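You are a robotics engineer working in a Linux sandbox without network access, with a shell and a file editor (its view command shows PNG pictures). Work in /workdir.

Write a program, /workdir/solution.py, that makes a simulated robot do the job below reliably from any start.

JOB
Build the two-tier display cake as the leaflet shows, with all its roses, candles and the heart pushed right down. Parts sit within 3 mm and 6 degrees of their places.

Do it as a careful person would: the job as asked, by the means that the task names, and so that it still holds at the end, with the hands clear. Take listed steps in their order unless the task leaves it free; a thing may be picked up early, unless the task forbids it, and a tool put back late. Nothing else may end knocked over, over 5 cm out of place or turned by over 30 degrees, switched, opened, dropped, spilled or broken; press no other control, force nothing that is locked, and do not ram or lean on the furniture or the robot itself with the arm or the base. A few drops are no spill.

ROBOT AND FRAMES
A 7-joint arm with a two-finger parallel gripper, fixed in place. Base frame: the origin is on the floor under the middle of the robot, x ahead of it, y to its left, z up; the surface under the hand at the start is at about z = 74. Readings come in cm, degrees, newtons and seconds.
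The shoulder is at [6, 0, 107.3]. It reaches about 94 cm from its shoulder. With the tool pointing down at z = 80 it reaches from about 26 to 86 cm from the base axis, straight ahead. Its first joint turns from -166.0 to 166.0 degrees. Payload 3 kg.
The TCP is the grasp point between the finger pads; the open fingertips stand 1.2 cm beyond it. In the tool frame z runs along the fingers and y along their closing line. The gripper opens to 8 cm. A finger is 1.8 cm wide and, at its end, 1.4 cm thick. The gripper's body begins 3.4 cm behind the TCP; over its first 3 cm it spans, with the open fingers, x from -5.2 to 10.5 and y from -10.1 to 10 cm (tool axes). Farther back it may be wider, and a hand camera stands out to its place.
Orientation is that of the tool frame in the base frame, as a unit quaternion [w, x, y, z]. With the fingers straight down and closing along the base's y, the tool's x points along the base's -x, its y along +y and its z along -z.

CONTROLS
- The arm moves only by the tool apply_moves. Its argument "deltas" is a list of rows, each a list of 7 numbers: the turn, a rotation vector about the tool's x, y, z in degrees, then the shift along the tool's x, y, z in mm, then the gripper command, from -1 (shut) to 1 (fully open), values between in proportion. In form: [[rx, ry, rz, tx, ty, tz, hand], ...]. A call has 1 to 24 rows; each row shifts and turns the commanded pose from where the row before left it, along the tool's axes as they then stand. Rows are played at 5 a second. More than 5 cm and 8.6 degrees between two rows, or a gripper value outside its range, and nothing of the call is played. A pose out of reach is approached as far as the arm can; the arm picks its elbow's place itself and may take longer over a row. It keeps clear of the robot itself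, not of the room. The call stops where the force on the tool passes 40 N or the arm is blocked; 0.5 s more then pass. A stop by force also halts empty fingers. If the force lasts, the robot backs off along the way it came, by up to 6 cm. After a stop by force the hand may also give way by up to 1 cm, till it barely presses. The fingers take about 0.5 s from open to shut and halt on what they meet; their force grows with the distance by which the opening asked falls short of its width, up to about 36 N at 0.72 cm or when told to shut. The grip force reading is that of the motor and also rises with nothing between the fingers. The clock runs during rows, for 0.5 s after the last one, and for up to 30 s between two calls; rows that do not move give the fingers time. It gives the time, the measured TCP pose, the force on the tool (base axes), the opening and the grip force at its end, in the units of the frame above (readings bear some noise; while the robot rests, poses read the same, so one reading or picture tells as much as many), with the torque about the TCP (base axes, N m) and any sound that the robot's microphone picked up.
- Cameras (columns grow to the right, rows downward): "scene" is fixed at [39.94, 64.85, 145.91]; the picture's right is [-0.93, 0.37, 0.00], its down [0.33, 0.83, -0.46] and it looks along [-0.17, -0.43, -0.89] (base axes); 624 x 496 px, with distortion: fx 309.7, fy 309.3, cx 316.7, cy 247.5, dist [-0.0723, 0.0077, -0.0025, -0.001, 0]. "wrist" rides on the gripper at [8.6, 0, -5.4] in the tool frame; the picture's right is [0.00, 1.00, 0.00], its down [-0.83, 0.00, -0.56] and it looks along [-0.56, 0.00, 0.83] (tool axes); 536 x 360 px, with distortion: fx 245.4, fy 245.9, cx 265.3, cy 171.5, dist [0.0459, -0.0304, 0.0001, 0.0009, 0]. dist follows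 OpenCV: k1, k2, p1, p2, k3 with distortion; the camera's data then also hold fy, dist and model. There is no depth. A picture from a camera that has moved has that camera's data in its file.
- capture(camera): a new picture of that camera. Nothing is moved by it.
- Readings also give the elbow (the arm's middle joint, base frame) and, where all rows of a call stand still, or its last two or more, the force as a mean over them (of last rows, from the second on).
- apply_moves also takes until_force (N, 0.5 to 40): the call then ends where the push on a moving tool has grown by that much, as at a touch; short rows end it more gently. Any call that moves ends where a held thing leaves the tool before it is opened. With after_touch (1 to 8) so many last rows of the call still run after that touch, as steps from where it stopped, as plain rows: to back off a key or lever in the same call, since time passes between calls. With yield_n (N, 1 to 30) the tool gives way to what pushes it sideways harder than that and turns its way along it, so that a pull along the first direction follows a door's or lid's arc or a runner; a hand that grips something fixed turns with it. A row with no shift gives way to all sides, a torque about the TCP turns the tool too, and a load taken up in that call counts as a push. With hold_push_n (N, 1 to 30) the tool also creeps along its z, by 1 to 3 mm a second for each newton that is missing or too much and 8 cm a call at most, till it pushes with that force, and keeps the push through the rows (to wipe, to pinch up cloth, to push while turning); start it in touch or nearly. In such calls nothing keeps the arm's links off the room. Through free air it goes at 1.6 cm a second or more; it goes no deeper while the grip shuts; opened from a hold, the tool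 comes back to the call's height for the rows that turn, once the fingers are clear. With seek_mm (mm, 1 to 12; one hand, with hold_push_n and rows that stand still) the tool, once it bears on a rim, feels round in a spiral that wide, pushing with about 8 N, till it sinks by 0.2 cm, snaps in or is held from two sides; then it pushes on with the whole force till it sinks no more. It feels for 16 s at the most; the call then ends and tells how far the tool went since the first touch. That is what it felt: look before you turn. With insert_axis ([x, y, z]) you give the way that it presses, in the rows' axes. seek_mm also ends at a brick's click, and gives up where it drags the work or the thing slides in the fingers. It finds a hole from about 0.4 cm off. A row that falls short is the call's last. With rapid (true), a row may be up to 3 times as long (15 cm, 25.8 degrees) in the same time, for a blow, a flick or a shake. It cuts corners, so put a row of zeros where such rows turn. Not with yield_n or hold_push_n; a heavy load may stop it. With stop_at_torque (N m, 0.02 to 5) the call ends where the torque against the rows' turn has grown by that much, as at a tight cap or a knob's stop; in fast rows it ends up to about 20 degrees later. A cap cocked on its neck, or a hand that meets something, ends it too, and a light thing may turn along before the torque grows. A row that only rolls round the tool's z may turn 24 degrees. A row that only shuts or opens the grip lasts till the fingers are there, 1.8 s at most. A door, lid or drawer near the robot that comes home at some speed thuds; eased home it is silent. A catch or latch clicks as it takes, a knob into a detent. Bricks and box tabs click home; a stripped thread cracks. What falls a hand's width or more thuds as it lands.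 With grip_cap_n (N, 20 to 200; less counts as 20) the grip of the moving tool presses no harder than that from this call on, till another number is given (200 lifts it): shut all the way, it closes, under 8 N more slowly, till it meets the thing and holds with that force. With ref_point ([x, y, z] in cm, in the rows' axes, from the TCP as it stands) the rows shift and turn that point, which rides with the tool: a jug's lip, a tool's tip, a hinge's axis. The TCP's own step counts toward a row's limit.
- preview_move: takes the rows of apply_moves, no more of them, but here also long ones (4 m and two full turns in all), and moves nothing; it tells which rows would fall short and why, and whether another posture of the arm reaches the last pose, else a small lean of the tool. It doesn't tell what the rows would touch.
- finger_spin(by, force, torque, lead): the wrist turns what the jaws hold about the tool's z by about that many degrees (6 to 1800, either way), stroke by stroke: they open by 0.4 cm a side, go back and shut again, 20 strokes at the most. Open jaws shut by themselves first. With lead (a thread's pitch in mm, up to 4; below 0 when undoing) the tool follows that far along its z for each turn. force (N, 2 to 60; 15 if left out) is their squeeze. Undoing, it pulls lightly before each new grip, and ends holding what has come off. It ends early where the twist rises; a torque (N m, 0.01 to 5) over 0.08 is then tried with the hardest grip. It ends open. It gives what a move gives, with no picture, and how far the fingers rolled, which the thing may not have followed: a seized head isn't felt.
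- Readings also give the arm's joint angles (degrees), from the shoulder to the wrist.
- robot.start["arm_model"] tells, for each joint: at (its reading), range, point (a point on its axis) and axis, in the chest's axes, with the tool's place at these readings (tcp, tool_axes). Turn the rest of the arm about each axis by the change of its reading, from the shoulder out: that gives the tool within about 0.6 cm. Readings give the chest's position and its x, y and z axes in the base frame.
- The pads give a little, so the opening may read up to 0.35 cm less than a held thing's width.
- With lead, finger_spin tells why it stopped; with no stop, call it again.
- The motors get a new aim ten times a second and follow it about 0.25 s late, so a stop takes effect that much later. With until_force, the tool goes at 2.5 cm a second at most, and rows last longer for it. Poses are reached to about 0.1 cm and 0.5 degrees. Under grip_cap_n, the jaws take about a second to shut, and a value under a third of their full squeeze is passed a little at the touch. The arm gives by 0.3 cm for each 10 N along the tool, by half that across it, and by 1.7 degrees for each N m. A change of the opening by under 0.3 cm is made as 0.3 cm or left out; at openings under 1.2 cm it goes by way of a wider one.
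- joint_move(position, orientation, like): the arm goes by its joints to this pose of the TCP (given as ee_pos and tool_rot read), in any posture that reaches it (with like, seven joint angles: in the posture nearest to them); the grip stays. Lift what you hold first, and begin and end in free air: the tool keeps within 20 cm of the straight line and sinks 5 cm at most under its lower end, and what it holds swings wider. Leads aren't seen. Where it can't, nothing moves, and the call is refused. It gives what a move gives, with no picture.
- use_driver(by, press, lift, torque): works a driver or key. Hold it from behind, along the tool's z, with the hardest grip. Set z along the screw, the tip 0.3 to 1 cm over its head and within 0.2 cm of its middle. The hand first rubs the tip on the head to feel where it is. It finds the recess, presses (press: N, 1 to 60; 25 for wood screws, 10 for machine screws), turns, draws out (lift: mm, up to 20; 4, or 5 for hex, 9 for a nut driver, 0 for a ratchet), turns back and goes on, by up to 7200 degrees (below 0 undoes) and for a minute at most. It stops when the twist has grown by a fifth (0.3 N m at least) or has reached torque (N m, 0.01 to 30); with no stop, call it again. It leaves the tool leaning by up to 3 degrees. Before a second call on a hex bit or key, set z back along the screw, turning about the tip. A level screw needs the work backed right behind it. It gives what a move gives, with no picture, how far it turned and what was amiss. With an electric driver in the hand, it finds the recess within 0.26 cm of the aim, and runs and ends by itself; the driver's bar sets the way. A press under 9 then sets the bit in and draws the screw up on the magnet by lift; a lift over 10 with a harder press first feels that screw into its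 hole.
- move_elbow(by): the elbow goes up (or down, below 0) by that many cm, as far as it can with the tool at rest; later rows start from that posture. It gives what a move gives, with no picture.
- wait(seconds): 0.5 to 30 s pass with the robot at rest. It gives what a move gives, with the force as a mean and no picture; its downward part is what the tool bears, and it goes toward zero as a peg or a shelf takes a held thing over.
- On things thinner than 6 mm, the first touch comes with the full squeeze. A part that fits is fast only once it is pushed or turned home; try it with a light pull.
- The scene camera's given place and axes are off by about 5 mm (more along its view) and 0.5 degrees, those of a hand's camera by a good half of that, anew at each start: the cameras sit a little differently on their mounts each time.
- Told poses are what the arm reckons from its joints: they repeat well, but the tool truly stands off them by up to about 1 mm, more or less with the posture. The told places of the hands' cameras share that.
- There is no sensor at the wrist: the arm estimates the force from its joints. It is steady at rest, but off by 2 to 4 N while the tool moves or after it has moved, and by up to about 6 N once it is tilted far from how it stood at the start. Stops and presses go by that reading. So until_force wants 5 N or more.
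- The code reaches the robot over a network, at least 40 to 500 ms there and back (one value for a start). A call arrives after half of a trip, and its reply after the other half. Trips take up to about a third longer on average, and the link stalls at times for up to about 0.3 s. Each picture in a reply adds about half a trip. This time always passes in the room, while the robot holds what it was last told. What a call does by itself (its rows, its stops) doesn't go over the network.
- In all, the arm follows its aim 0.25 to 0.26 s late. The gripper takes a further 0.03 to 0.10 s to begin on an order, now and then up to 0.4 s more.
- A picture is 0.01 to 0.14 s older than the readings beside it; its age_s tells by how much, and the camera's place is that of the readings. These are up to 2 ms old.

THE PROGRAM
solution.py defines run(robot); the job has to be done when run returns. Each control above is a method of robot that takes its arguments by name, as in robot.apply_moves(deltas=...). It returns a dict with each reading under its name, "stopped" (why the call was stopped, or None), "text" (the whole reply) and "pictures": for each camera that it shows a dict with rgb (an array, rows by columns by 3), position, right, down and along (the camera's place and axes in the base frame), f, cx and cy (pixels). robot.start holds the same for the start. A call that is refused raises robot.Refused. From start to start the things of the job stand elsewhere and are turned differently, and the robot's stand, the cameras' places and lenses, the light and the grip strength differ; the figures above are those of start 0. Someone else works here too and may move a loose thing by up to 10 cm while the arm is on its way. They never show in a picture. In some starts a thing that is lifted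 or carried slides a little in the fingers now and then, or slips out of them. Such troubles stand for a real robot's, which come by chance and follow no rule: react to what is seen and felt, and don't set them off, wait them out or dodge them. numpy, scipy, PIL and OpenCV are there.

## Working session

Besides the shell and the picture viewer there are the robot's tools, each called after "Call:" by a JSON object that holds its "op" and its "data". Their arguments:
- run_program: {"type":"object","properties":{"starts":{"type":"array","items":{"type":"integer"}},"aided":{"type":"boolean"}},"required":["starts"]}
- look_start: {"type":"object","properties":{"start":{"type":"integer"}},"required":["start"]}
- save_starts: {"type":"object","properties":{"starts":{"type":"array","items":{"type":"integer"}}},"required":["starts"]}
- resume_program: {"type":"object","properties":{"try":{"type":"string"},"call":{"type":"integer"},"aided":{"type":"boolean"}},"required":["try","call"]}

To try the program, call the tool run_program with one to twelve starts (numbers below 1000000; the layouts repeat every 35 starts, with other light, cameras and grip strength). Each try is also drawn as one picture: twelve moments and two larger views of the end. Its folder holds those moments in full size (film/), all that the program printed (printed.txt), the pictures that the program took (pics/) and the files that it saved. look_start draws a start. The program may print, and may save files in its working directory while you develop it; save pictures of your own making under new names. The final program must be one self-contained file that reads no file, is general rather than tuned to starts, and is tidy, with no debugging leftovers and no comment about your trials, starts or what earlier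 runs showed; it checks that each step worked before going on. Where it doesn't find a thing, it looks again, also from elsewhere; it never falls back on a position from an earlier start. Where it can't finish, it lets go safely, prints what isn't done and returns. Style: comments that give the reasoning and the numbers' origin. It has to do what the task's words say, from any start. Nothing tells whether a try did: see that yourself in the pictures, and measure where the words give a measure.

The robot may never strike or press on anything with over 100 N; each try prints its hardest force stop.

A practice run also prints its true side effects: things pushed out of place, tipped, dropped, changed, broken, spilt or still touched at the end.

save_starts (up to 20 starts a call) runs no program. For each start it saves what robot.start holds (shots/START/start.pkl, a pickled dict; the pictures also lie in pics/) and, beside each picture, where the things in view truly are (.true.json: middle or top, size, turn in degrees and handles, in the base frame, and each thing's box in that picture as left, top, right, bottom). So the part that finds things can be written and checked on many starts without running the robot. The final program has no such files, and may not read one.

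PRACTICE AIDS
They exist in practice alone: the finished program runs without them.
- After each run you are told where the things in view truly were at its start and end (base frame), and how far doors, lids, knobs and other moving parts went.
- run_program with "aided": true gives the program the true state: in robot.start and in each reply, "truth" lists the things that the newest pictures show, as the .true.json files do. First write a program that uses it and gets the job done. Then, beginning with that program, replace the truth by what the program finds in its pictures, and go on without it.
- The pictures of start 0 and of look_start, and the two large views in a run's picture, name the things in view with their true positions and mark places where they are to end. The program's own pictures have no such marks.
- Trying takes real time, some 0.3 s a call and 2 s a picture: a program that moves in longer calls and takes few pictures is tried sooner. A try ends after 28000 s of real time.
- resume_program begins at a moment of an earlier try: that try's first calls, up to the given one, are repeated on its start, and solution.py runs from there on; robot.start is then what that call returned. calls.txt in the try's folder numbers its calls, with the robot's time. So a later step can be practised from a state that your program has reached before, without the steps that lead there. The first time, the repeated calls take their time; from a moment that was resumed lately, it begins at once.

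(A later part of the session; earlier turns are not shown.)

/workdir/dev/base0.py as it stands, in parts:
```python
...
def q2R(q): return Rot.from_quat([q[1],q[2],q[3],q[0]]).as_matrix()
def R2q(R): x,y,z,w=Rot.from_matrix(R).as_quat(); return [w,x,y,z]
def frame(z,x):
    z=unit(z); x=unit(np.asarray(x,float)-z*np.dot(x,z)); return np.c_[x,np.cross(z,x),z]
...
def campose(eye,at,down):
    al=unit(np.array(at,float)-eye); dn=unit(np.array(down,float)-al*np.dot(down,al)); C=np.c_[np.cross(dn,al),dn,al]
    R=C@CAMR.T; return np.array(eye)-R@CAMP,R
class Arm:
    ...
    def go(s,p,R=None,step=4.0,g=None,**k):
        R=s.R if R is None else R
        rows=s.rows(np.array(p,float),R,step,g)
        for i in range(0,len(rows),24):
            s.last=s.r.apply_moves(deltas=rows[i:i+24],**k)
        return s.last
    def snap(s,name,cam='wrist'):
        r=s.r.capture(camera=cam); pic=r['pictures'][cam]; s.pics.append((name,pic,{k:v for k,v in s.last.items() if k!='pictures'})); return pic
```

```bash
cd /workdir; cat > dev/kin0.py <<'E'
SH=np.array([6.,0,107.3])
LIM=np.array([[-164,164],[-99,99],[-164,164],[6,174],[-164,164],[-33,179],[-209,119.]])
def rz(a):
    c,s=np.cos(a),np.sin(a);o=np.zeros(np.shape(a)+(3,3));o[...,0,0]=c;o[...,0,1]=-s;o[...,1,0]=s;o[...,1,1]=c;o[...,2,2]=1;return o
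def ry(a):
    c,s=np.cos(a),np.sin(a);o=np.zeros(np.shape(a)+(3,3));o[...,0,0]=c;o[...,0,2]=s;o[...,2,0]=-s;o[...,2,2]=c;o[...,1,1]=1;return o
def fk(q):
    q=np.radians(q);R3=rz(q[...,0])@ry(q[...,1])@rz(q[...,2]);E=SH+R3@[8.25,0,31.6]
    R4=R3@ry(q[...,3]);W=E+R4@[-8.25,0,38.4];R6=R4@rz(q[...,4])@ry(q[...,5]);p=W+R6@[-8.8,0,20.7]
    return p,R6@rz(q[...,6]),E,W
def ik(p,R,step=3.):
    q7=np.radians(np.arange(LIM[6,0],LIM[6,1],step));R6=R@rz(-q7);W=p-R6@[-8.8,0,20.7]
    v=np.einsum('nji,nj->ni',R6,SH-W);d2=(v**2).sum(1)
    a=np.hypot(8.25,31.6);b=np.hypot(8.25,38.4);c=(d2-a*a-b*b)/(2*a*b)
    ok=np.abs(c)<1;q4=np.arccos(np.clip(c,-1,1))+np.arctan2(8.25,31.6)+np.arctan2(8.25,38.4)
    u=-(np.array([-8.25,0,38.4])+ry(-q4)@[8.25,0,31.6])
    r=np.hypot(v[:,0],v[:,2]);ok&=np.abs(u[:,2])<r;out=[]
    for sg in(1,-1):
        q6=-np.arctan2(v[:,0],v[:,2])+sg*np.arccos(np.clip(u[:,2]/r,-1,1))
        w=np.einsum('nij,nj->ni',ry(q6),v);q5=np.arctan2(0,u[:,0])-np.arctan2(w[:,1],w[:,0])
        R3=R6@ry(-q6)@rz(-q5)@ry(-q4)
        for s2 in(1,-1):
            q=np.degrees(np.c_[np.arctan2(s2*R3[:,1,2],s2*R3[:,0,2]),s2*np.arccos(np.clip(R3[:,2,2],-1,1)),np.arctan2(s2*R3[:,2,1],-s2*R3[:,2,0]),q4,q5,q6,q7])
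            mid=LIM.mean(1);q=(q-mid+180)%360-180+mid
            out.append(q[ok&((q>LIM[:,0])&(q<LIM[:,1])).all(1)])
    return np.vstack(out)
def qcost(q):
    m=np.minimum(q-LIM[:,0],LIM[:,1]-q)
    return (np.maximum(0,25-m)**2).sum(-1)/100+(q[...,2]/60)**2+(q[...,4]/120)**2
def best(p,R):
    Q=ik(np.array(p,float),R)
    if not len(Q): return None
    return Q[np.argmin(qcost(Q))]
E
cat > tmp/t.py <<'E'
exec(open('/workdir/dev/base0.py').read());exec(open('/workdir/dev/kin0.py').read())
np.set_printoptions(precision=1,suppress=True,linewidth=150)
q=np.array([37.2,-22.2,0.4,135.3,0.2,67.0,37.6]);p,R,E,W=fk(q);print(p,R,E)
Q=ik(p,R);print(len(Q),np.abs(fk(Q)[0]-p).max(),np.abs(fk(Q)[1]-R).max(),best(p,R))
# reach map: radius versus tilt direction
for z in (75,86,100):
  for tilt in (0,30,45,55):
    for az in ((0,45,90,135,180) if tilt else (0,)):
        zz=[np.sin(np.radians(tilt))*np.cos(np.radians(az)),np.sin(np.radians(tilt))*np.sin(np.radians(az)),-np.cos(np.radians(tilt))]
        s=''
        for up in (1,-1):
            R=frame(zz,up*np.array([np.cos(np.radians(az)),np.sin(np.radians(az)),0]))
            for r in range(25,100,5):
                q=best([6+r,0,z],R); s+='.' if q is None else str(min(9,int(qcost(q))))
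            s+='  '
        print(z,tilt,'%3d'%az,s)
E
python3 tmp/t.py
```

```text
[ 40.1  26.3 111.5] [[-1.  0. -0.]
 [ 0.  1. -0.]
 [ 0. -0. -1.]] [  2.5  -2.6 139.7]
70 4.263256414560601e-14 8.700722434196173e-16 [ 35.3 -22.2   2.1 135.3   0.9  67.   37. ]
75 0   0 11000000000....  11000000000....  
75 30   0 .842211100000..  .842211100000..  
75 30  45 3210000000004..  3210000000001..  
75 30  90 21000000000....  21000000000....  
75 30 135 1000000000.....  1000000000.....  
75 30 180 100000000......  100000000......  
75 45   0 ....965321100..  ....965321100..  
75 45  45 2111000000000..  2111000000000..  
75 45  90 10000000000....  10000000000....  
75 45 135 000000000......  000000000......  
75 45 180 00000000.......  00000000.......  
75 55   0 68.......7521..  68.......7521..  
75 55  45 1110000000000..  1110000000000..  
75 55  90 00000000000....  00000000000....  
75 55 135 00000000.......  00000000.......  
75 55 180 0000000........  0000000........  
86 0   0 852100000000...  852100000000...  
86 30   0 9642110000000..  9642110000000..  
86 30  45 6322000000001..  6322000000000..  
86 30  90 63100000000....  63100000000....  
86 30 135 3000000000.....  3000000000.....  
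86 30 180 110000000......  110000000......  
86 45   0 ..963322110000.  ..963322110000.  
86 45  45 5321000000000..  5321000000000..  
86 45  90 42000000000....  42000000000....  
86 45 135 100000000......  100000000......  
86 45 180 00000000.......  00000000.......  
86 55   0 ....9765432100.  ....9765432100.  
86 55  45 4321000000000..  4321000000000..  
86 55  90 31000000000....  31000000000....  
86 55 135 000000000......  000000000......  
86 55 180 0000000........  0000000........  
100 0   0 52100000000....  52100000000....  
100 30   0 9643100000000..  9643100000000..  
100 30  45 .741001000013..  .741001000000..  
100 30  90 32000100000....  32000100000....  
100 30 135 1000000000.....  1000000000.....  
100 30 180 000000000......  000000000......  
100 45   0 .6311200000000.  .6311200000000.  
100 45  45 9852001000000..  9852001000000..  
100 45  90 21000000000....  21000000000....  
100 45 135 000000000......  000000000......  
100 45 180 00100000.......  00100000.......  
100 55   0 ..643332110000.  ..643332110000.  
100 55  45 97521120000000.  98621110000000.  
100 55  90 21000000000....  21000000000....  
100 55 135 00000000.......  00000000.......  
100 55 180 0100000........  0100000........  
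```

```bash
cd /workdir; cat dev/base0.py dev/kin0.py > solution.py; cat >> solution.py <<'E'
def run(robot):
    a=Arm(robot)
    def jm(p,R):
        q=best(p,R); a.last=robot.joint_move(position=[float(x) for x in p],orientation=[float(x) for x in R2q(R)],like=[float(x) for x in q]); print('jm',q.round(0),a.last['joint angles'],a.last['clock'])
    def view(name,eye,at,down=[1,0,0],via=104):
        p,R=campose(np.array(eye,float),at,down)
        if best(p,R) is None or best([p[0],p[1],via],R) is None: print(name,'no'); return
        jm([p[0],p[1],via],R)
        r=a.go(p,R); print(name,p.round(1),r['ee_pos'],r['joint angles'],r['stopped']); a.snap(name)
        a.go([p[0],p[1],via],R)
    view('cake',[60,-8,104],[63.6,-8,82])
    view('tier',[72,9,96],[74.2,9,79.5],[-1,0,0])
    view('tier2',[64,18,90],[74.2,9,77],[0,0,1])
    view('plate',[70,27.6,95],[70.5,27.6,78],[-1,0,0])
    view('plate2',[55,27.6,88],[70.5,27.6,77],[0,0,1])
    view('bar',[44,20,93],[52,18,77])
    view('pillar',[41,9.5,88],[43.9,9.5,75])
    view('heart',[42,-31,88],[44.8,-31,74.6])
    view('block',[60,-34,100],[64,-34,78])
    view('block2',[48,-30,88],[64,-34,79],[0,0,1])
    a.go(a.p,g=-1); a.go(a.p); a.snap('shut')
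    jm([42,-40,108],frame([0,0,-1],[0.7,-0.5,0]));a.go(a.p,g=1); a.snap('s1','scene')
    print(a.last['text'])
    print(robot.preview_move(deltas=[[0,0,0,0,0,50,1],[0,0,0,900,0,0,1]]))
    pickle.dump(a.pics,open('pics.pkl','wb'))
E
```

```text
(no output)
```

Call:
{"op": "run_program", "data": {"starts": [1]}}

```text
start 1: the program ran to its end; ended at 95 s after 47 calls; force stops 0; side effects: none; picture: runs/005_start1/film.png
truly, at the start (base frame, cm): cake pillar middle [42.0, -5.8, 75.1], turned -10.0 degrees; sugar rose middle [62.0, -27.4, 76.7], turned -117.0 degrees; cake pillar middle [43.9, 9.5, 75.1], turned -160.0 degrees; sugar rose middle [59.6, -32.0, 76.7], turned -117.0 degrees; cake pillar middle [80.8, -1.5, 75.1], turned 40.0 degrees; sugar rose middle [57.3, -36.7, 76.7], turned -117.0 degrees; cake pillar middle [79.0, -12.3, 75.1], turned -149.0 degrees; sugar rose middle [66.6, -29.7, 76.7], turned -117.0 degrees; separator plate middle [70.5, 27.6, 77.6], turned -57.0 degrees; top tier middle [74.2, 9.0, 76.7], turned -90.0 degrees; heart topper middle [44.8, -30.9, 74.6], turned -135.0 degrees; cake candle middle [64.3, -34.3, 78.9], turned -117.0 degrees; cake candle middle [62.0, -39.0, 78.9], turned -117.0 degrees; cake candle middle [71.3, -32.0, 78.9], turned -117.0 degrees; cake candle middle [68.9, -36.7, 78.9], turned -117.0 degrees; display cake middle [63.6, -8.0, 78.1], turned -90.0 degrees
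truly, at the end (base frame, cm): cake pillar middle [42.0, -5.8, 75.1], turned -10.0 degrees; sugar rose middle [62.0, -27.4, 76.7], turned -117.0 degrees; cake pillar middle [43.9, 9.5, 75.1], turned -160.0 degrees; sugar rose middle [59.6, -32.0, 76.7], turned -117.0 degrees; sugar rose middle [57.3, -36.7, 76.7], turned -117.0 degrees; sugar rose middle [66.6, -29.7, 76.7], turned -117.0 degrees; heart topper middle [44.8, -30.9, 74.6], turned -135.0 degrees; cake candle middle [64.3, -34.3, 78.9], turned -117.0 degrees; cake candle middle [62.0, -39.0, 78.9], turned -117.0 degrees; cake candle middle [71.3, -32.0, 78.9], turned -117.0 degrees; cake candle middle [68.9, -36.7, 78.9], turned -117.0 degrees; decoration block middle [64.3, -34.3, 75.5], turned -117.0 degrees
3, -45.0, 3.0, -132.7] 10.8
tier [69.2  9.  86.2] [69.17, 8.93, 86.23] [1.2, 30.7, 1.8, 110.0, -131.9, 3.8, -46.5] None
jm [  9.  18.   3. 102. -13.  54.  61.] [9.6, 17.6, 3.0, 101.8, -13.1, 54.1, 60.9] 21.4
tier2 [71.2 11.7 86.5] [71.13, 11.66, 86.65] [11.0, 31.8, 0.3, 107.4, -17.2, 34.5, 66.3] None
jm [  31.   11.   -7.  120.  -39.   21. -122.] [29.2, 11.0, -5.0, 119.5, -39.7, 20.8, -121.7] 31.3
plate [66.2 27.6 85.6] [66.24, 27.61, 85.61] [41.2, 33.9, -22.4, 114.2, -67.3, 2.9, -87.5] None
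jm [ 26.  11.  -0. 114. -15.  37.  37.] [29.6, 11.4, -3.4, 114.3, -14.2, 36.9, 36.6] 40.8
plate2 [64.9 27.6 86. ] [65.04, 27.7, 86.03] [29.3, 29.6, -5.0, 117.1, -23.6, 15.7, 47.2] None
jm [-21.  -2.  44. 123.  -2.  68.  25.] [-6.7, -1.4, 30.5, 122.9, -2.8, 68.4, 25.4] 47.6
bar [51.8 19.2 86.5] [51.87, 19.13, 86.56] [-3.6, 17.3, 26.8, 130.1, -15.7, 45.7, 35.3] None
jm [ 15.  -7.  -4. 129.   4.  79.  10.] [14.6, -7.1, -3.3, 128.9, 3.8, 79.4, 9.8] 54.2
pillar [47.   9.5 79.8] [47.07, 9.49, 79.77] [13.7, 20.1, -1.9, 136.4, 7.4, 44.9, 5.8] None
jm [-25.   8.  -7. 111. -11.  80. -29.] [-24.5, 8.2, -8.0, 110.8, -10.9, 80.0, -29.0] 62.5
heart [ 47.9 -31.   79.7] [47.69, -31.09, 79.78] [-25.5, 30.9, -8.1, 117.6, -10.1, 51.4, -25.5] None
jm [-28.  47.   3.  50. -13. 104. -26.] [-26.4, 46.7, 0.4, 51.0, -11.0, 103.5, -26.6] 72.1
block [ 65.7 -34.   91.6] [65.61, -33.95, 91.7] [-28.2, 49.6, 2.6, 63.8, -12.2, 88.7, -23.5] None
jm [-34.   4.   2. 128.  20.  24. -35.] [-36.0, 3.6, 3.9, 127.8, 19.9, 24.0, -34.7] 79.5
block2 [ 57.8 -32.5  87.1] [57.89, -32.5, 87.15] [-42.9, 24.1, 14.6, 128.1, 37.6, 2.9, -54.1] None
jm [  -6.   -3.  -42.  120.   -2.   62. -191.] [-9.6, -2.6, -37.9, 119.7, -1.7, 62.2, -191.0] 92.1
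clock: 93.8
ee_pos: [42.04, -40.02, 107.98]
tool_rot: [0.0, 0.953, -0.304, 0.002]
wrist_force: [-1.0, 0.3, -0.4]
mean force: [-1.2, 0.33, -0.41]
wrist_torque: [0.13, -0.03, -0.09]
gripper_width: 8.01
grip_force: 0.0
joint angles: [-9.6, -2.6, -37.9, 119.7, -1.7, 62.2, -191.4]
elbow: [10.2, -5.9, 139.2]
joints allow a turn about the tool's z of: [310.0, -10.0]
chest position: [-0.0, 0.01, 107.31]
chest axes: [[1.0, 0.0, 0.0], [0.0, 1.0, 0.0], [0.0, 0.0, 1.0]]
{'stopped': None, 'text': 'would fall short: row 2 (row 2: the arm is stretched; short by 64.6 cm and 0.0 degrees; no clear posture reaches the last pose from here)', 'would fall short': 'row 2 (row 2: the arm is stretched; short by 64.6 cm and 0.0 degrees; no clear posture reaches the last pose from here)', 'pictures': {}}
```

```bash
cd /workdir; cat > tmp/show.py <<'E'
import pickle,cv2,numpy as np,sys
P=pickle.load(open(sys.argv[1],'rb')); names=sys.argv[2].split(','); sc=float(sys.argv[3]); nc=int(sys.argv[4])
ims=[]
for nm in names:
    for n,p,*_ in P:
        if n==nm:
            im=cv2.resize(p['rgb'][:,:,::-1],(int(536*sc),int(360*sc)),interpolation=cv2.INTER_CUBIC); cv2.putText(im,n,(5,20),0,0.7,(0,255,255),2); ims.append(im)
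while len(ims)%nc: ims.append(ims[0]*0)
cv2.imwrite('/workdir/tmp/a.png',np.vstack([np.hstack(ims[i:i+nc]) for i in range(0,len(ims),nc)]))
E
python3 tmp/show.py runs/005_start1/pics.pkl tier,tier2,plate,plate2 1.6 2; cp tmp/a.png tmp/b.png;  python3 tmp/show.py runs/005_start1/pics.pkl cake,pillar,heart,block,block2,shut 1.2 3
```

```text
(no output)
```

View /workdir/tmp/b.png

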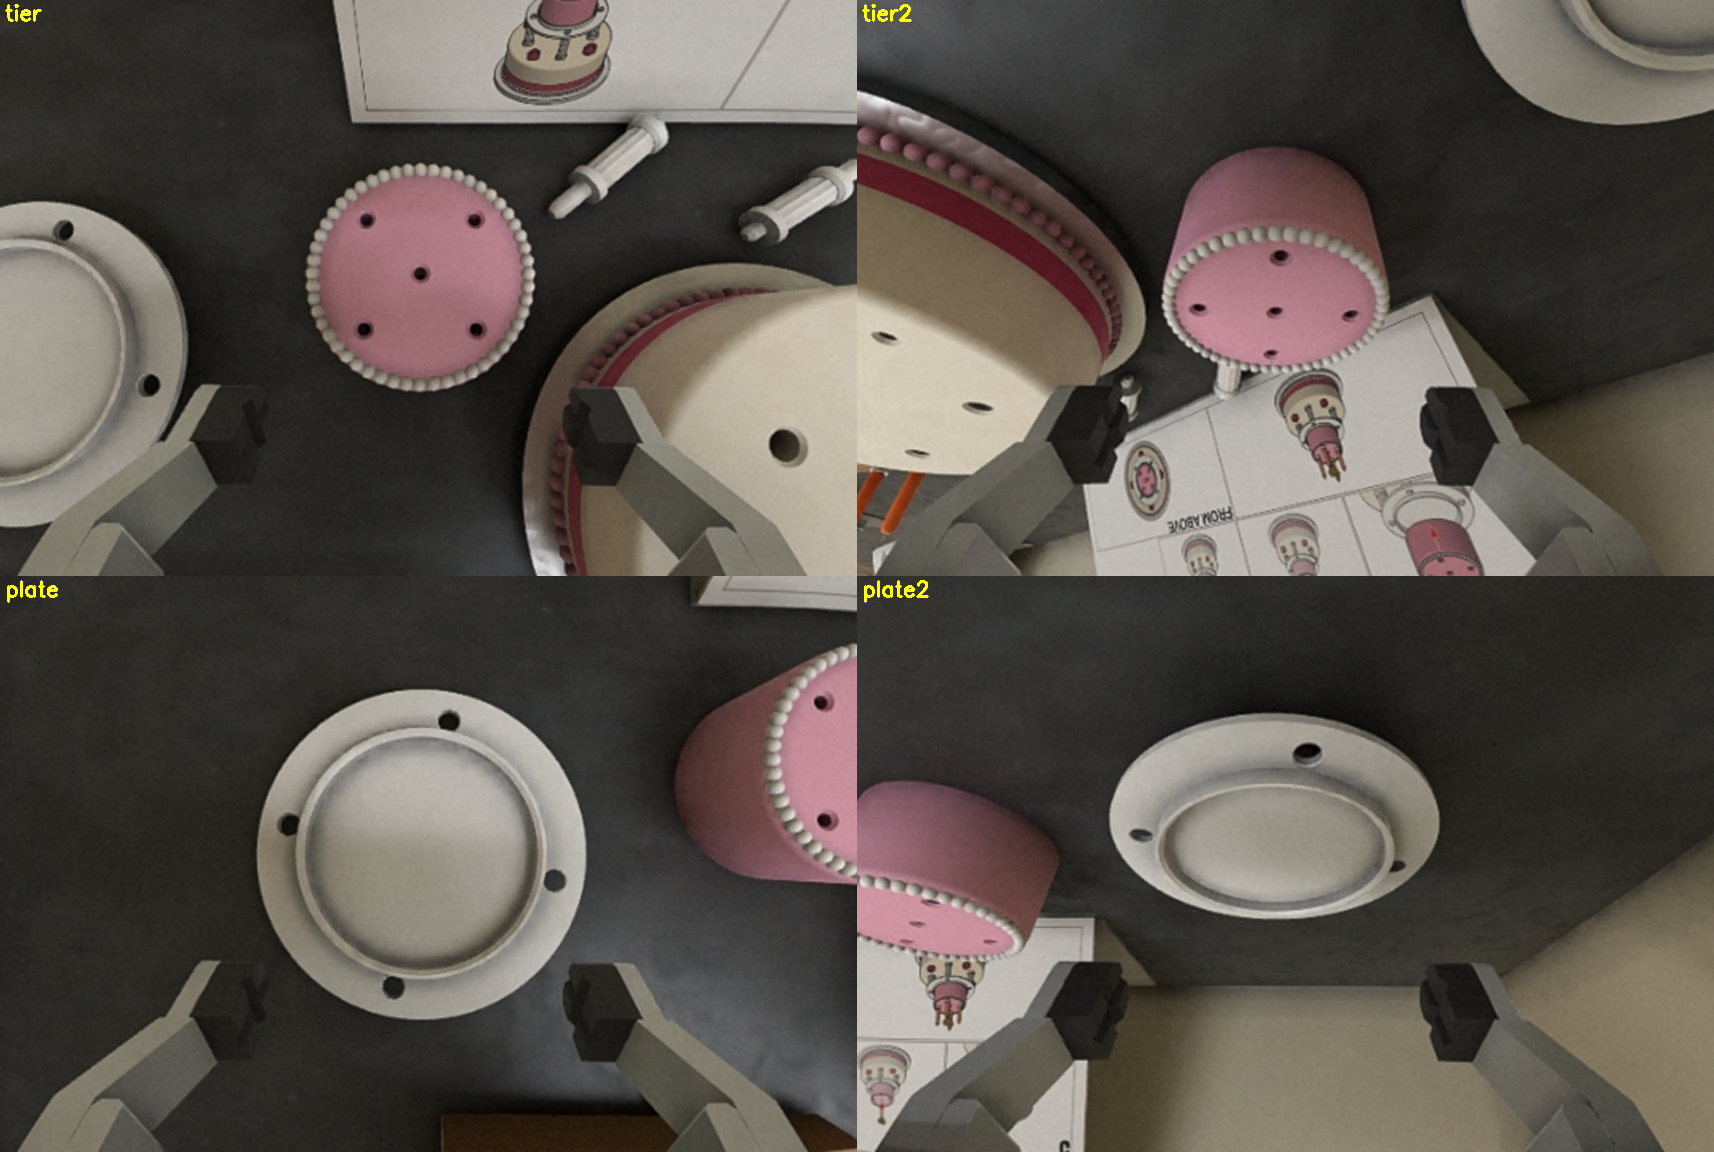

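View /workdir/tmp/a.png

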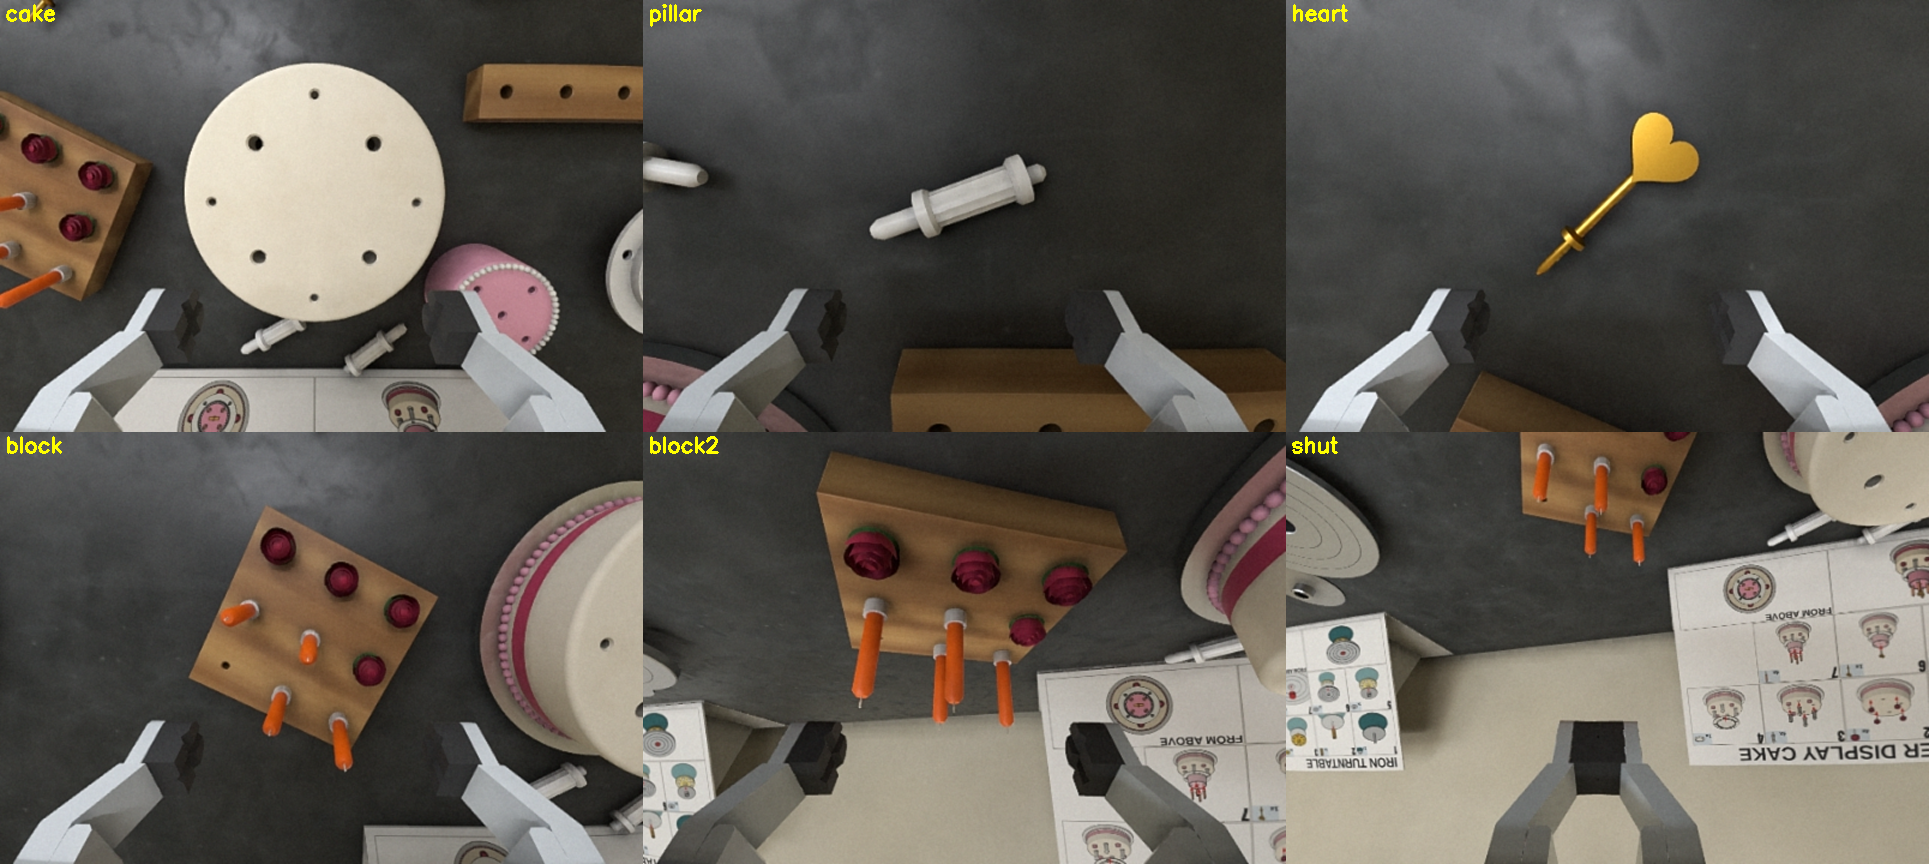

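```bash
cd /workdir; cat >> dev/base0.py <<'E'
def proj(pic,P):
    d=np.asarray(P,float)-np.array(pic['position']);z=d@np.array(pic['along']);x=d@np.array(pic['right'])/z;y=d@np.array(pic['down'])/z
    k1,k2,p1,p2,k3=pic['dist'];r2=x*x+y*y;f=1+k1*r2+k2*r2*r2+k3*r2**3
    return np.stack([pic['cx']+pic['f']*(x*f+2*p1*x*y+p2*(r2+2*x*x)),pic['cy']+pic['fy']*(y*f+p1*(r2+2*y*y)+2*p2*x*y)],-1)
def ortho(pic,c,ux,uy,hx,hy,res,grid=True):
    X,Y=np.meshgrid(np.arange(-hx,hx,res),np.arange(-hy,hy,res));P=np.array(c)+X[...,None]*np.array(ux)+Y[...,None]*np.array(uy)
    uv=proj(pic,P).astype(np.float32);im=cv2.remap(pic['rgb'][:,:,::-1].copy(),uv[...,0],uv[...,1],cv2.INTER_CUBIC)
    if grid:
        o=im.copy()
        for x in range(-int(hx),int(hx)+1): cv2.line(o,(int(round((x+hx)/res)),0),(int(round((x+hx)/res)),9999),(0,255,0) if x else (255,255,0),1)
        for y in range(-int(hy),int(hy)+1): cv2.line(o,(0,int(round((y+hy)/res))),(9999,int(round((y+hy)/res))),(0,255,0) if y else (255,255,0),1)
        im=cv2.addWeighted(im,.7,o,.3,0)
    return im
E
cat > tmp/t.py <<'E'
exec(open('/workdir/dev/base0.py').read())
P={n:p for n,p,_ in pickle.load(open('runs/005_start1/pics.pkl','rb'))}
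def d(a): a=np.radians(a); return np.array([np.cos(a),np.sin(a),0])
A=ortho(P['pillar'],[43.9,9.5,75.1],d(110),d(20),5,2,0.0125)
B=ortho(P['heart'],[44.8,-30.9,74.6],d(135)*np.cos(.05)+[0,0,-.05],d(45),5,2,0.0125)
C=ortho(P['tier'],[74.2,9,79.5],d(90),d(0),5.6,5.6,0.014)
D=ortho(P['plate'],[70.5,27.6,77.5],d(90),d(0),8,8,0.02)
E=ortho(P['cake'],[63.6,-8,82.2],d(90),d(0),10,10,0.025)
cv2.imwrite('tmp/a.png',np.hstack([np.vstack([A,B,np.zeros((160,800,3),np.uint8)]),C[:800,:800]]))
cv2.imwrite('tmp/b.png',np.hstack([D[:800,:800],E[:800,:800]]))
E
python3 tmp/t.py
```

```text
(no output)
```

View /workdir/tmp/a.png

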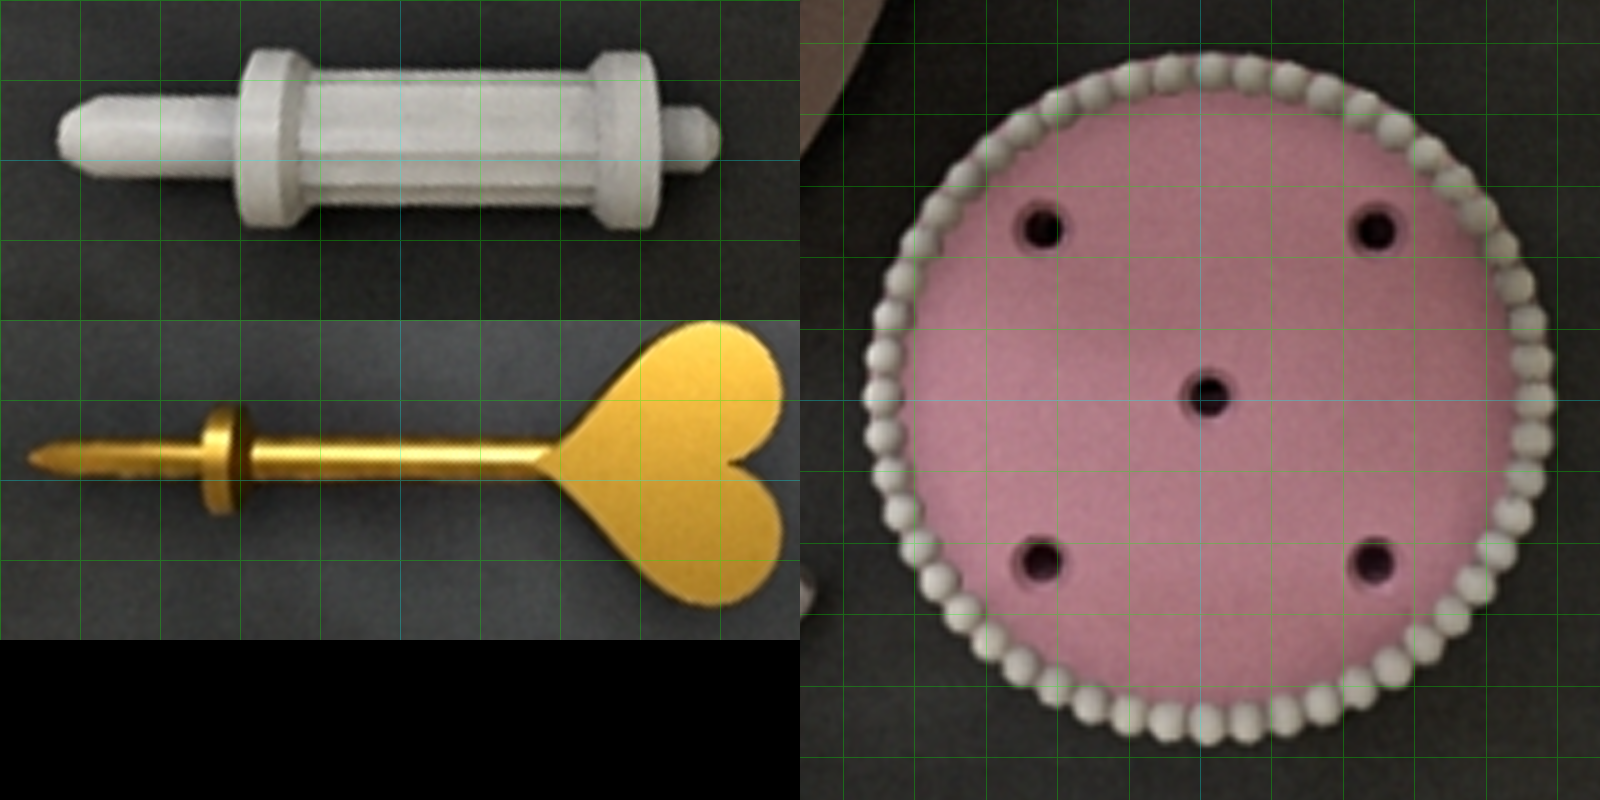

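View /workdir/tmp/b.png

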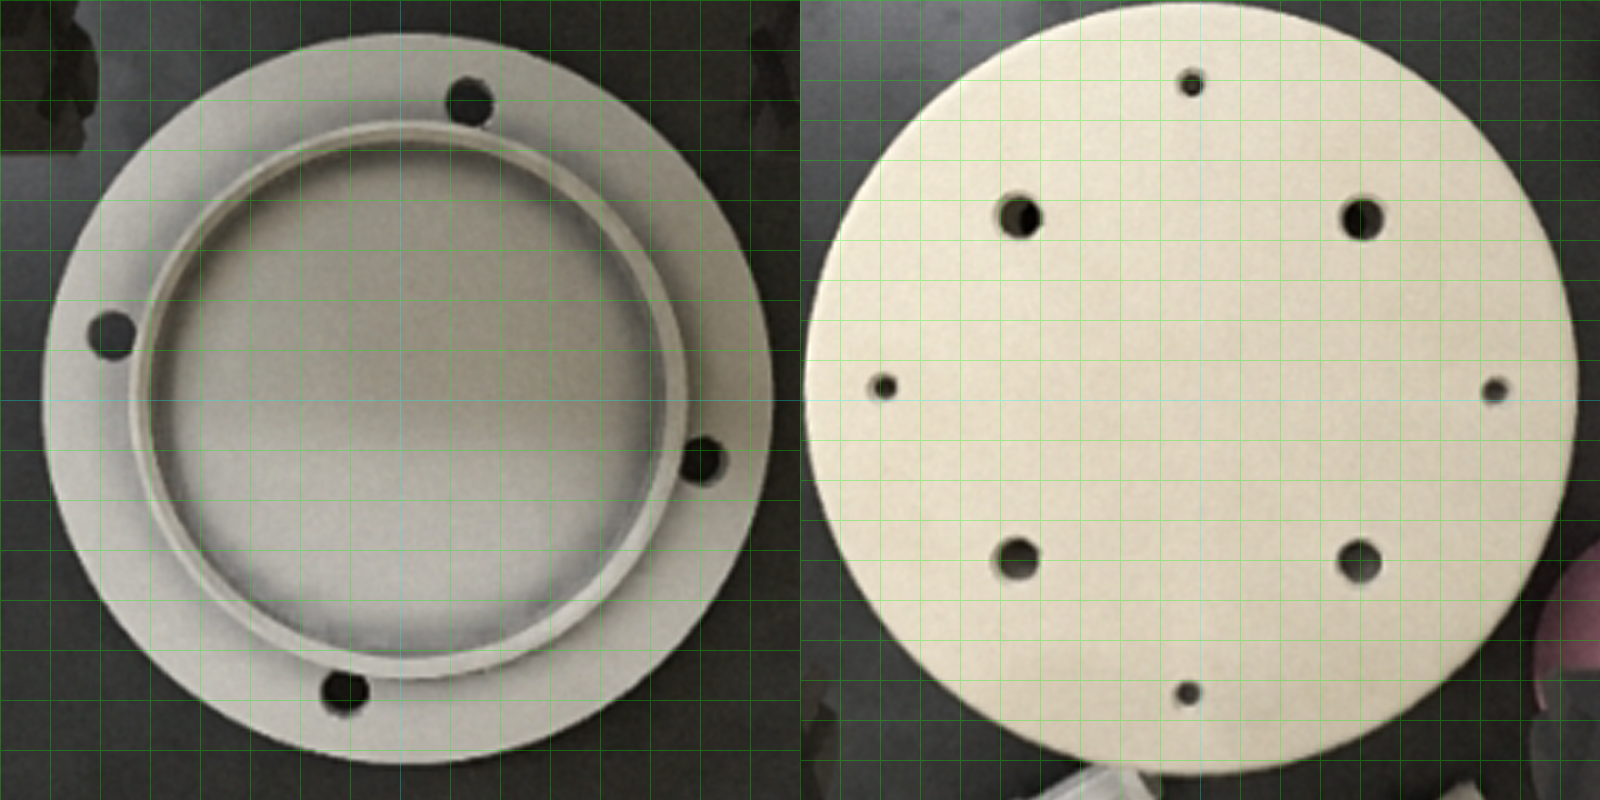

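```bash
cd /workdir; cat >> dev/kin0.py <<'E'
def dirv(a): a=np.radians(a); return np.array([np.cos(a),np.sin(a),0])
UP=np.array([0,0,1.])
def jm(a,p,R):
    q=best(p,R); a.last=a.r.joint_move(position=[float(x) for x in p],orientation=[float(x) for x in R2q(R)],like=[float(x) for x in q])
def st(a,tag):
    l=a.last; print(tag,l['ee_pos'],'F',l['wrist_force'],l.get('mean force'),'T',l['wrist_torque'],'w',l['gripper_width'],l['grip_force'],l['stopped'],[x for x in l['text'].split('\n') if x.split(':')[0] not in('clock','ee_pos','tool_rot','wrist_force','mean force','wrist_torque','gripper_width','grip_force','joint angles','elbow','chest position','chest axes',"joints allow a turn about the tool's z of")])
def hold(a,g,n=3,**k):
    a.g=g; a.last=a.r.apply_moves(deltas=[[0,0,0,0,0,0,g]]*n,**k)
def tru(a,name,cam='wrist'):
    r=a.r.capture(camera=cam); a.pics.append((name,r['pictures'][cam],a.last.get('ee_pos')))
    return r['truth']
def pick(T,n): return [(t['centre'],t['yaw'],t['tilt']) for t in T if t['name']==n]
E
cat dev/base0.py dev/kin0.py > solution.py; cat >> solution.py <<'E'
def run(robot):
    a=Arm(robot)
    c=np.array([74.2,9,0]); u=dirv(165)
    R=frame([0,0,-1],u)
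    jm(a,c+u*5.5+UP*92,R)
    for cap in (200,20):
        a.go(c+u*5.5+UP*76.8,R,g=1); st(a,'down')
        a.go(c+u*3.6+UP*76.8,R,step=0.3); st(a,'in')
        print(pick(tru(a,'in'),'top tier'))
        hold(a,-1,5,grip_cap_n=cap); st(a,'shut')
        print(pick(tru(a,'shut'),'top tier'))
        a.go(a.p+UP*4,R,step=1); st(a,'lift')
        print(pick(tru(a,'lift'),'top tier'))
        a.last=robot.wait(seconds=10); st(a,'wait')
        print(pick(tru(a,'lift'),'top tier'))
        a.go(a.p-UP*4,R,step=1); hold(a,1); 
        a.go(a.p+u*2,R)
        c=np.array(pick(tru(a,'end'),'top tier')[0][0]);print(c);c[2]=0
    a.go(a.p+UP*15,R)
    c=np.array([70.5,27.6,0]); u=dirv(-57-90)
    R=frame([0,0,-1],np.cross(u,UP)); 
    if R[0,0]>0: R=frame([0,0,-1],-np.cross(u,UP))
    jm(a,c+u*5.35+UP*92,R)
    a.go(c+u*5.35+UP*80.5,R,g=-0.5); a.go(a.p-UP*3,R,step=0.2,until_force=5); st(a,'touch')
    a.go(a.p+UP*0.12,R); st(a,'up')
    hold(a,-1,5,grip_cap_n=200); st(a,'shut')
    print(pick(tru(a,'pshut'),'separator plate'))
    a.go(a.p+UP*6,R,step=1); st(a,'lift')
    a.last=robot.wait(seconds=10); st(a,'wait')
    print(pick(tru(a,'plift'),'separator plate'))
    tru(a,'sc','scene')
    pickle.dump(a.pics,open('pics.pkl','wb'))
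E
```

```text
(no output)
```

Call:
{"op": "run_program", "data": {"starts": [1], "aided": true}}

```text
start 1: the program ran to its end; ended at 87 s after 38 calls; force stops 1, the hardest at 40 N; side effects: dc plate is still touched; picture: runs/006_start1/film.png
truly, at the start (base frame, cm): cake pillar middle [42.0, -5.8, 75.1], turned -10.0 degrees; sugar rose middle [62.0, -27.4, 76.7], turned -117.0 degrees; cake pillar middle [43.9, 9.5, 75.1], turned -160.0 degrees; sugar rose middle [59.6, -32.0, 76.7], turned -117.0 degrees; cake pillar middle [80.8, -1.5, 75.1], turned 40.0 degrees; sugar rose middle [57.3, -36.7, 76.7], turned -117.0 degrees; cake pillar middle [79.0, -12.3, 75.1], turned -149.0 degrees; sugar rose middle [66.6, -29.7, 76.7], turned -117.0 degrees; separator plate middle [70.5, 27.6, 77.6], turned -57.0 degrees; top tier middle [74.2, 9.0, 76.7], turned -90.0 degrees; heart topper middle [44.8, -30.9, 74.6], turned -135.0 degrees; cake candle middle [64.3, -34.3, 78.9], turned -117.0 degrees; cake candle middle [62.0, -39.0, 78.9], turned -117.0 degrees; cake candle middle [71.3, -32.0, 78.9], turned -117.0 degrees; cake candle middle [68.9, -36.7, 78.9], turned -117.0 degrees; display cake middle [63.6, -8.0, 78.1], turned -90.0 degrees
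truly, at the end (base frame, cm): cake pillar middle [42.0, -5.8, 75.1], turned -10.0 degrees; sugar rose middle [62.0, -27.4, 76.7], turned -117.0 degrees; cake pillar middle [43.9, 9.5, 75.1], turned -160.0 degrees; sugar rose middle [59.6, -32.0, 76.7], turned -117.0 degrees; cake pillar middle [80.8, -1.5, 75.1], turned 40.0 degrees; sugar rose middle [57.3, -36.7, 76.7], turned -117.0 degrees; cake pillar middle [79.0, -12.3, 75.1], turned -149.0 degrees; sugar rose middle [66.6, -29.7, 76.7], turned -117.0 degrees; separator plate middle [70.5, 27.6, 83.4], turned -57.0 degrees; top tier middle [79.2, 8.1, 76.7], turned -103.0 degrees; heart topper middle [44.8, -30.9, 74.6], turned -135.0 degrees; cake candle middle [64.3, -34.3, 78.9], turned -117.0 degrees; cake candle middle [62.0, -39.0, 78.9], turned -117.0 degrees; cake candle middle [71.3, -32.0, 78.9], turned -117.0 degrees; cake candle middle [68.9, -36.7, 78.9], turned -117.0 degrees; plate riser middle [70.5, 27.6, 75.5], turned -77.0 degrees
.1 None ['stops so far: 1, the hardest at 40 N']
[([74.5, 9.1, 76.7], -90.0, 0)]
shut [70.73, 9.98, 76.87] F [0.7, 3.4, 2.0] [0.85, 4.06, 2.23] T [-0.36, 0.31, -0.04] w 0.0 23.8 None ['stops so far: 1, the hardest at 40 N']
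[([76.5, 8.5, 76.7], -105.0, 0)]
lift [70.66, 9.89, 80.88] F [0.2, -0.3, -1.2] None T [0.01, 0.11, -0.02] w 0.0 23.8 None ['stops so far: 1, the hardest at 40 N']
[([76.5, 8.5, 76.7], -105.0, 0)]
wait [70.65, 9.9, 80.85] F [0.1, -0.1, -1.0] [0.1, -0.1, -1.11] T [0.01, 0.12, -0.03] w 0.0 23.8 None ['stops so far: 1, the hardest at 40 N']
[([76.5, 8.5, 76.7], -105.0, 0)]
[76.8  8.5 76.7]
down [71.58, 9.91, 76.79] F [-0.5, -0.2, 0.5] None T [-0.11, -0.07, -0.13] w 7.95 0.1 None ['stops so far: 1, the hardest at 40 N']
in [73.32, 9.44, 76.79] F [0.8, -0.6, -0.8] None T [-0.06, 0.08, -0.02] w 7.95 0.0 None ['stops so far: 1, the hardest at 40 N']
[([77.1, 8.5, 76.7], -105.0, 0)]
shut [73.3, 9.49, 76.77] F [-0.1, -0.3, -1.4] [-0.26, -0.46, -1.26] T [0.04, 0.01, 0.04] w 0.0 0.1 None ['stops so far: 1, the hardest at 40 N']
[([79.2, 8.1, 76.7], -103.0, 0)]
lift [73.27, 9.48, 80.73] F [-1.7, -1.6, -1.2] None T [0.2, -0.16, -0.1] w 0.0 0.1 None ['stops so far: 1, the hardest at 40 N']
[([79.2, 8.1, 76.7], -103.0, 0)]
wait [73.29, 9.48, 80.74] F [-1.4, -1.4, -1.0] [-1.53, -1.43, -0.99] T [0.19, -0.14, -0.09] w 0.0 0.1 None ['stops so far: 1, the hardest at 40 N']
[([79.2, 8.1, 76.7], -103.0, 0)]
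[79.2  8.1 76.7]
touch [66.08, 24.72, 78.56] F [0.0, 0.0, -0.1] None T [-0.03, 0.19, 0.11] w 1.99 0.1 stopped in row 13: the force on the tool changed by as much as was asked; the commanded pose now lies on the row's line, as far along as the tool got ['stops so far: 1, the hardest at 40 N', "stopped in row 13: the force on the tool changed by as much as was asked; the commanded pose now lies on the row's line, as far along as the tool got"]
up [66.01, 24.65, 78.66] F [-0.1, 0.2, -1.0] None T [-0.05, 0.15, 0.08] w 1.99 0.0 None ['stops so far: 1, the hardest at 40 N']
shut [66.02, 24.66, 78.66] F [0.0, 0.1, -1.0] [-0.04, 0.11, -0.99] T [-0.02, 0.13, 0.07] w 0.31 31.3 None ['stops so far: 1, the hardest at 40 N']
[([70.5, 27.6, 77.6], -56.0, 0)]
lift [66.04, 24.7, 84.66] F [-0.5, -0.6, -0.3] None T [0.02, -0.04, -0.28] w 0.31 31.9 None ['stops so far: 1, the hardest at 40 N']
wait [66.05, 24.71, 84.65] F [-0.7, -0.5, -0.3] [-0.55, -0.65, -0.28] T [0.01, -0.05, -0.28] w 0.31 31.9 None ['stops so far: 1, the hardest at 40 N']
[([70.5, 27.6, 83.4], -57.0, 2)]
```

```bash
cd /workdir; head -4 runs/006_start1/printed.txt | cut -c1-400; python3 tmp/show.py runs/006_start1/pics.pkl in,shut,pshut,plift 1 3
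```

```text
down [69.29, 10.71, 78.25] F [-1.8, 0.3, 1.0] None T [-0.1, -0.2, -0.04] w 8.01 0.0 stopped in row 4: the force on the tool passed its limit at 40 N (the readings are from after the stop); the commanded pose is now the measured one ['stops so far: 1, the hardest at 40 N', 'stopped in row 4: the force on the tool passed its limit at 40 N (the readings are from after the stop); the commanded pose is
in [70.7, 10.01, 76.95] F [1.1, 5.2, 3.2] None T [-0.53, 0.28, -0.04] w 8.01 0.1 None ['stops so far: 1, the hardest at 40 N']
[([74.5, 9.1, 76.7], -90.0, 0)]
shut [70.73, 9.98, 76.87] F [0.7, 3.4, 2.0] [0.85, 4.06, 2.23] T [-0.36, 0.31, -0.04] w 0.0 23.8 None ['stops so far: 1, the hardest at 40 N']
```

View /workdir/tmp/a.png

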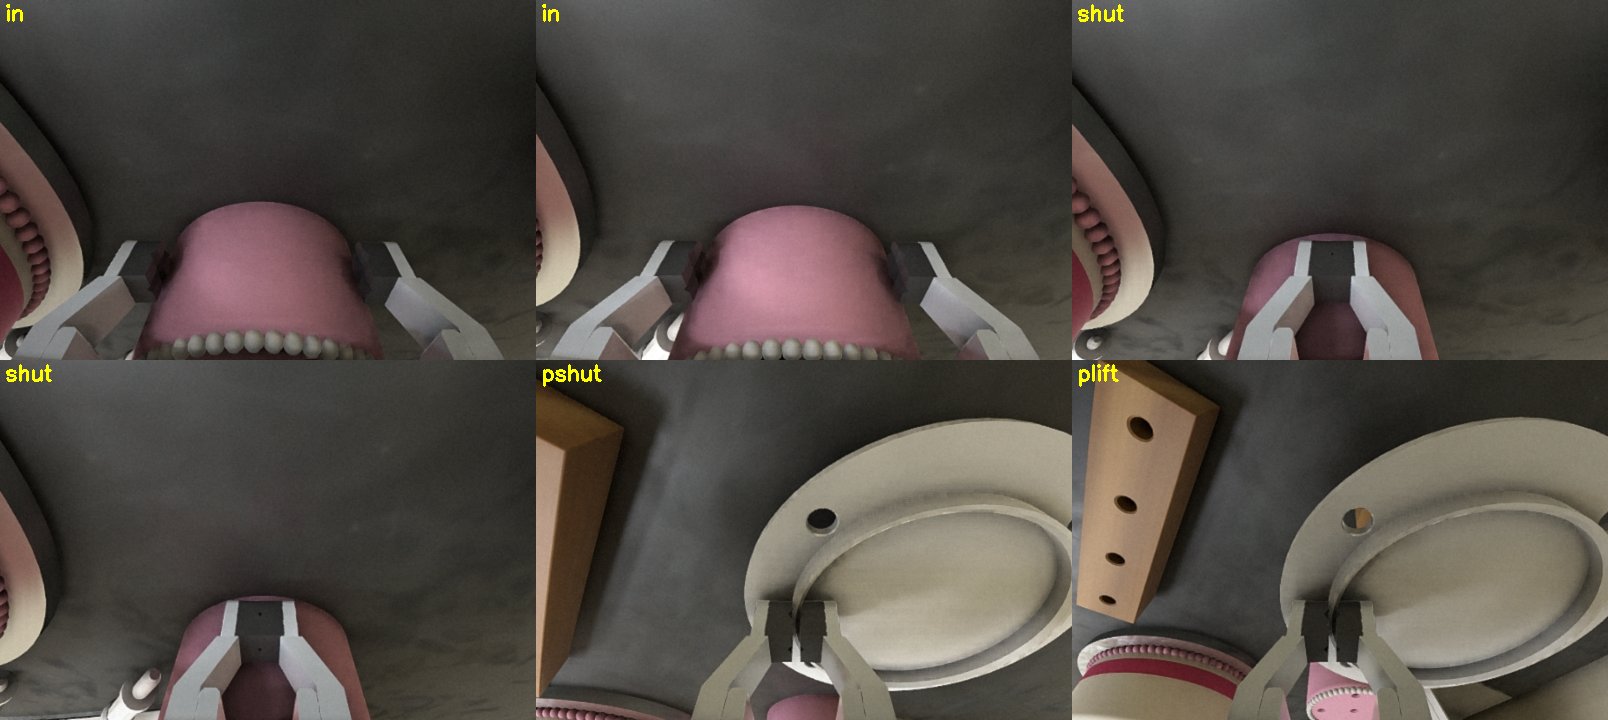

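```bash
cd /workdir; cat > tmp/t.py <<'E'
exec(open('/workdir/dev/base0.py').read())
L=pickle.load(open('runs/005_start1/pics.pkl','rb'))
P={n:(p,l) for n,p,l in L}
ims=[]
for n in ['shut','plate2']:
    p,l=P[n];R=q2R(l['tool_rot']);c=np.array(l['ee_pos'])
    ims.append(ortho(p,c+R@[0.95,0,-1],R[:,1],-R[:,2],7 if n!='shut' else 3,3,0.0125))
cv2.imwrite('tmp/a.png',np.hstack(ims))
E
python3 tmp/t.py
cat dev/base0.py dev/kin0.py > solution.py; cat >> solution.py <<'E'
def run(robot):
    a=Arm(robot)
    D=frame([0,0,-1],[-1,0,0])
    def touch(tag,x,y,z,R=D):
        a.go([x,y,z+4],R);a.go([x,y,z+2],R); hold(a,a.g,2); a.go([x,y,z],R,step=0.1,until_force=5); print(tag,round(a.p[2]-1.2,2),a.last['wrist_force'],a.last['stopped'] is not None); a.go([x,y,z+4],R)
    a.go(a.p,D,g=-1)
    a.go([40,-18,90],D); touch('table',40,-18,74)
    a.go([40,-18,90],D);a.go([63.6,-8,90],D); touch('cake',63.6,-8,81.5)
    a.go([74.2,9,90],D); touch('tier c',72.7,9,79); touch('tier bead',69.2,9,79); touch('tier bead',70.2,9,79)
    a.go([70.5,27.6,90],D); touch('plate c',70.5,27.6,77.5); touch('plate ring',65.2,27.6,78)
    a.go([60,20,92],D,g=1)
    c=np.array([74.2,9,0]); u=dirv(148)
    for th in (40,):
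        t=np.radians(th); R=frame(u*np.sin(t)-UP*np.cos(t),u)
        print(best(c+u*5+UP*79,R))
        jm(a,c+u*6.5+UP*92,R)
        a.go(c+u*6.5+UP*82,R); a.go(c+u*6.5+UP*78.6,R,step=0.3,until_force=6); st(a,'down')
        for d in (5,4.6,4.2,3.8):
            a.go(c+u*d+UP*78.6,R,step=0.3,until_force=6); st(a,'in');print(pick(tru(a,'in'),'top tier'))
        hold(a,-1,5,grip_cap_n=20); st(a,'shut')
        print(pick(tru(a,'shut'),'top tier'))
        a.go(a.p+UP*4,R,step=1); st(a,'lift')
        print(pick(tru(a,'lift'),'top tier'))
    tru(a,'sc','scene')
    pickle.dump(a.pics,open('pics.pkl','wb'))
E
```

```text
(no output)
```

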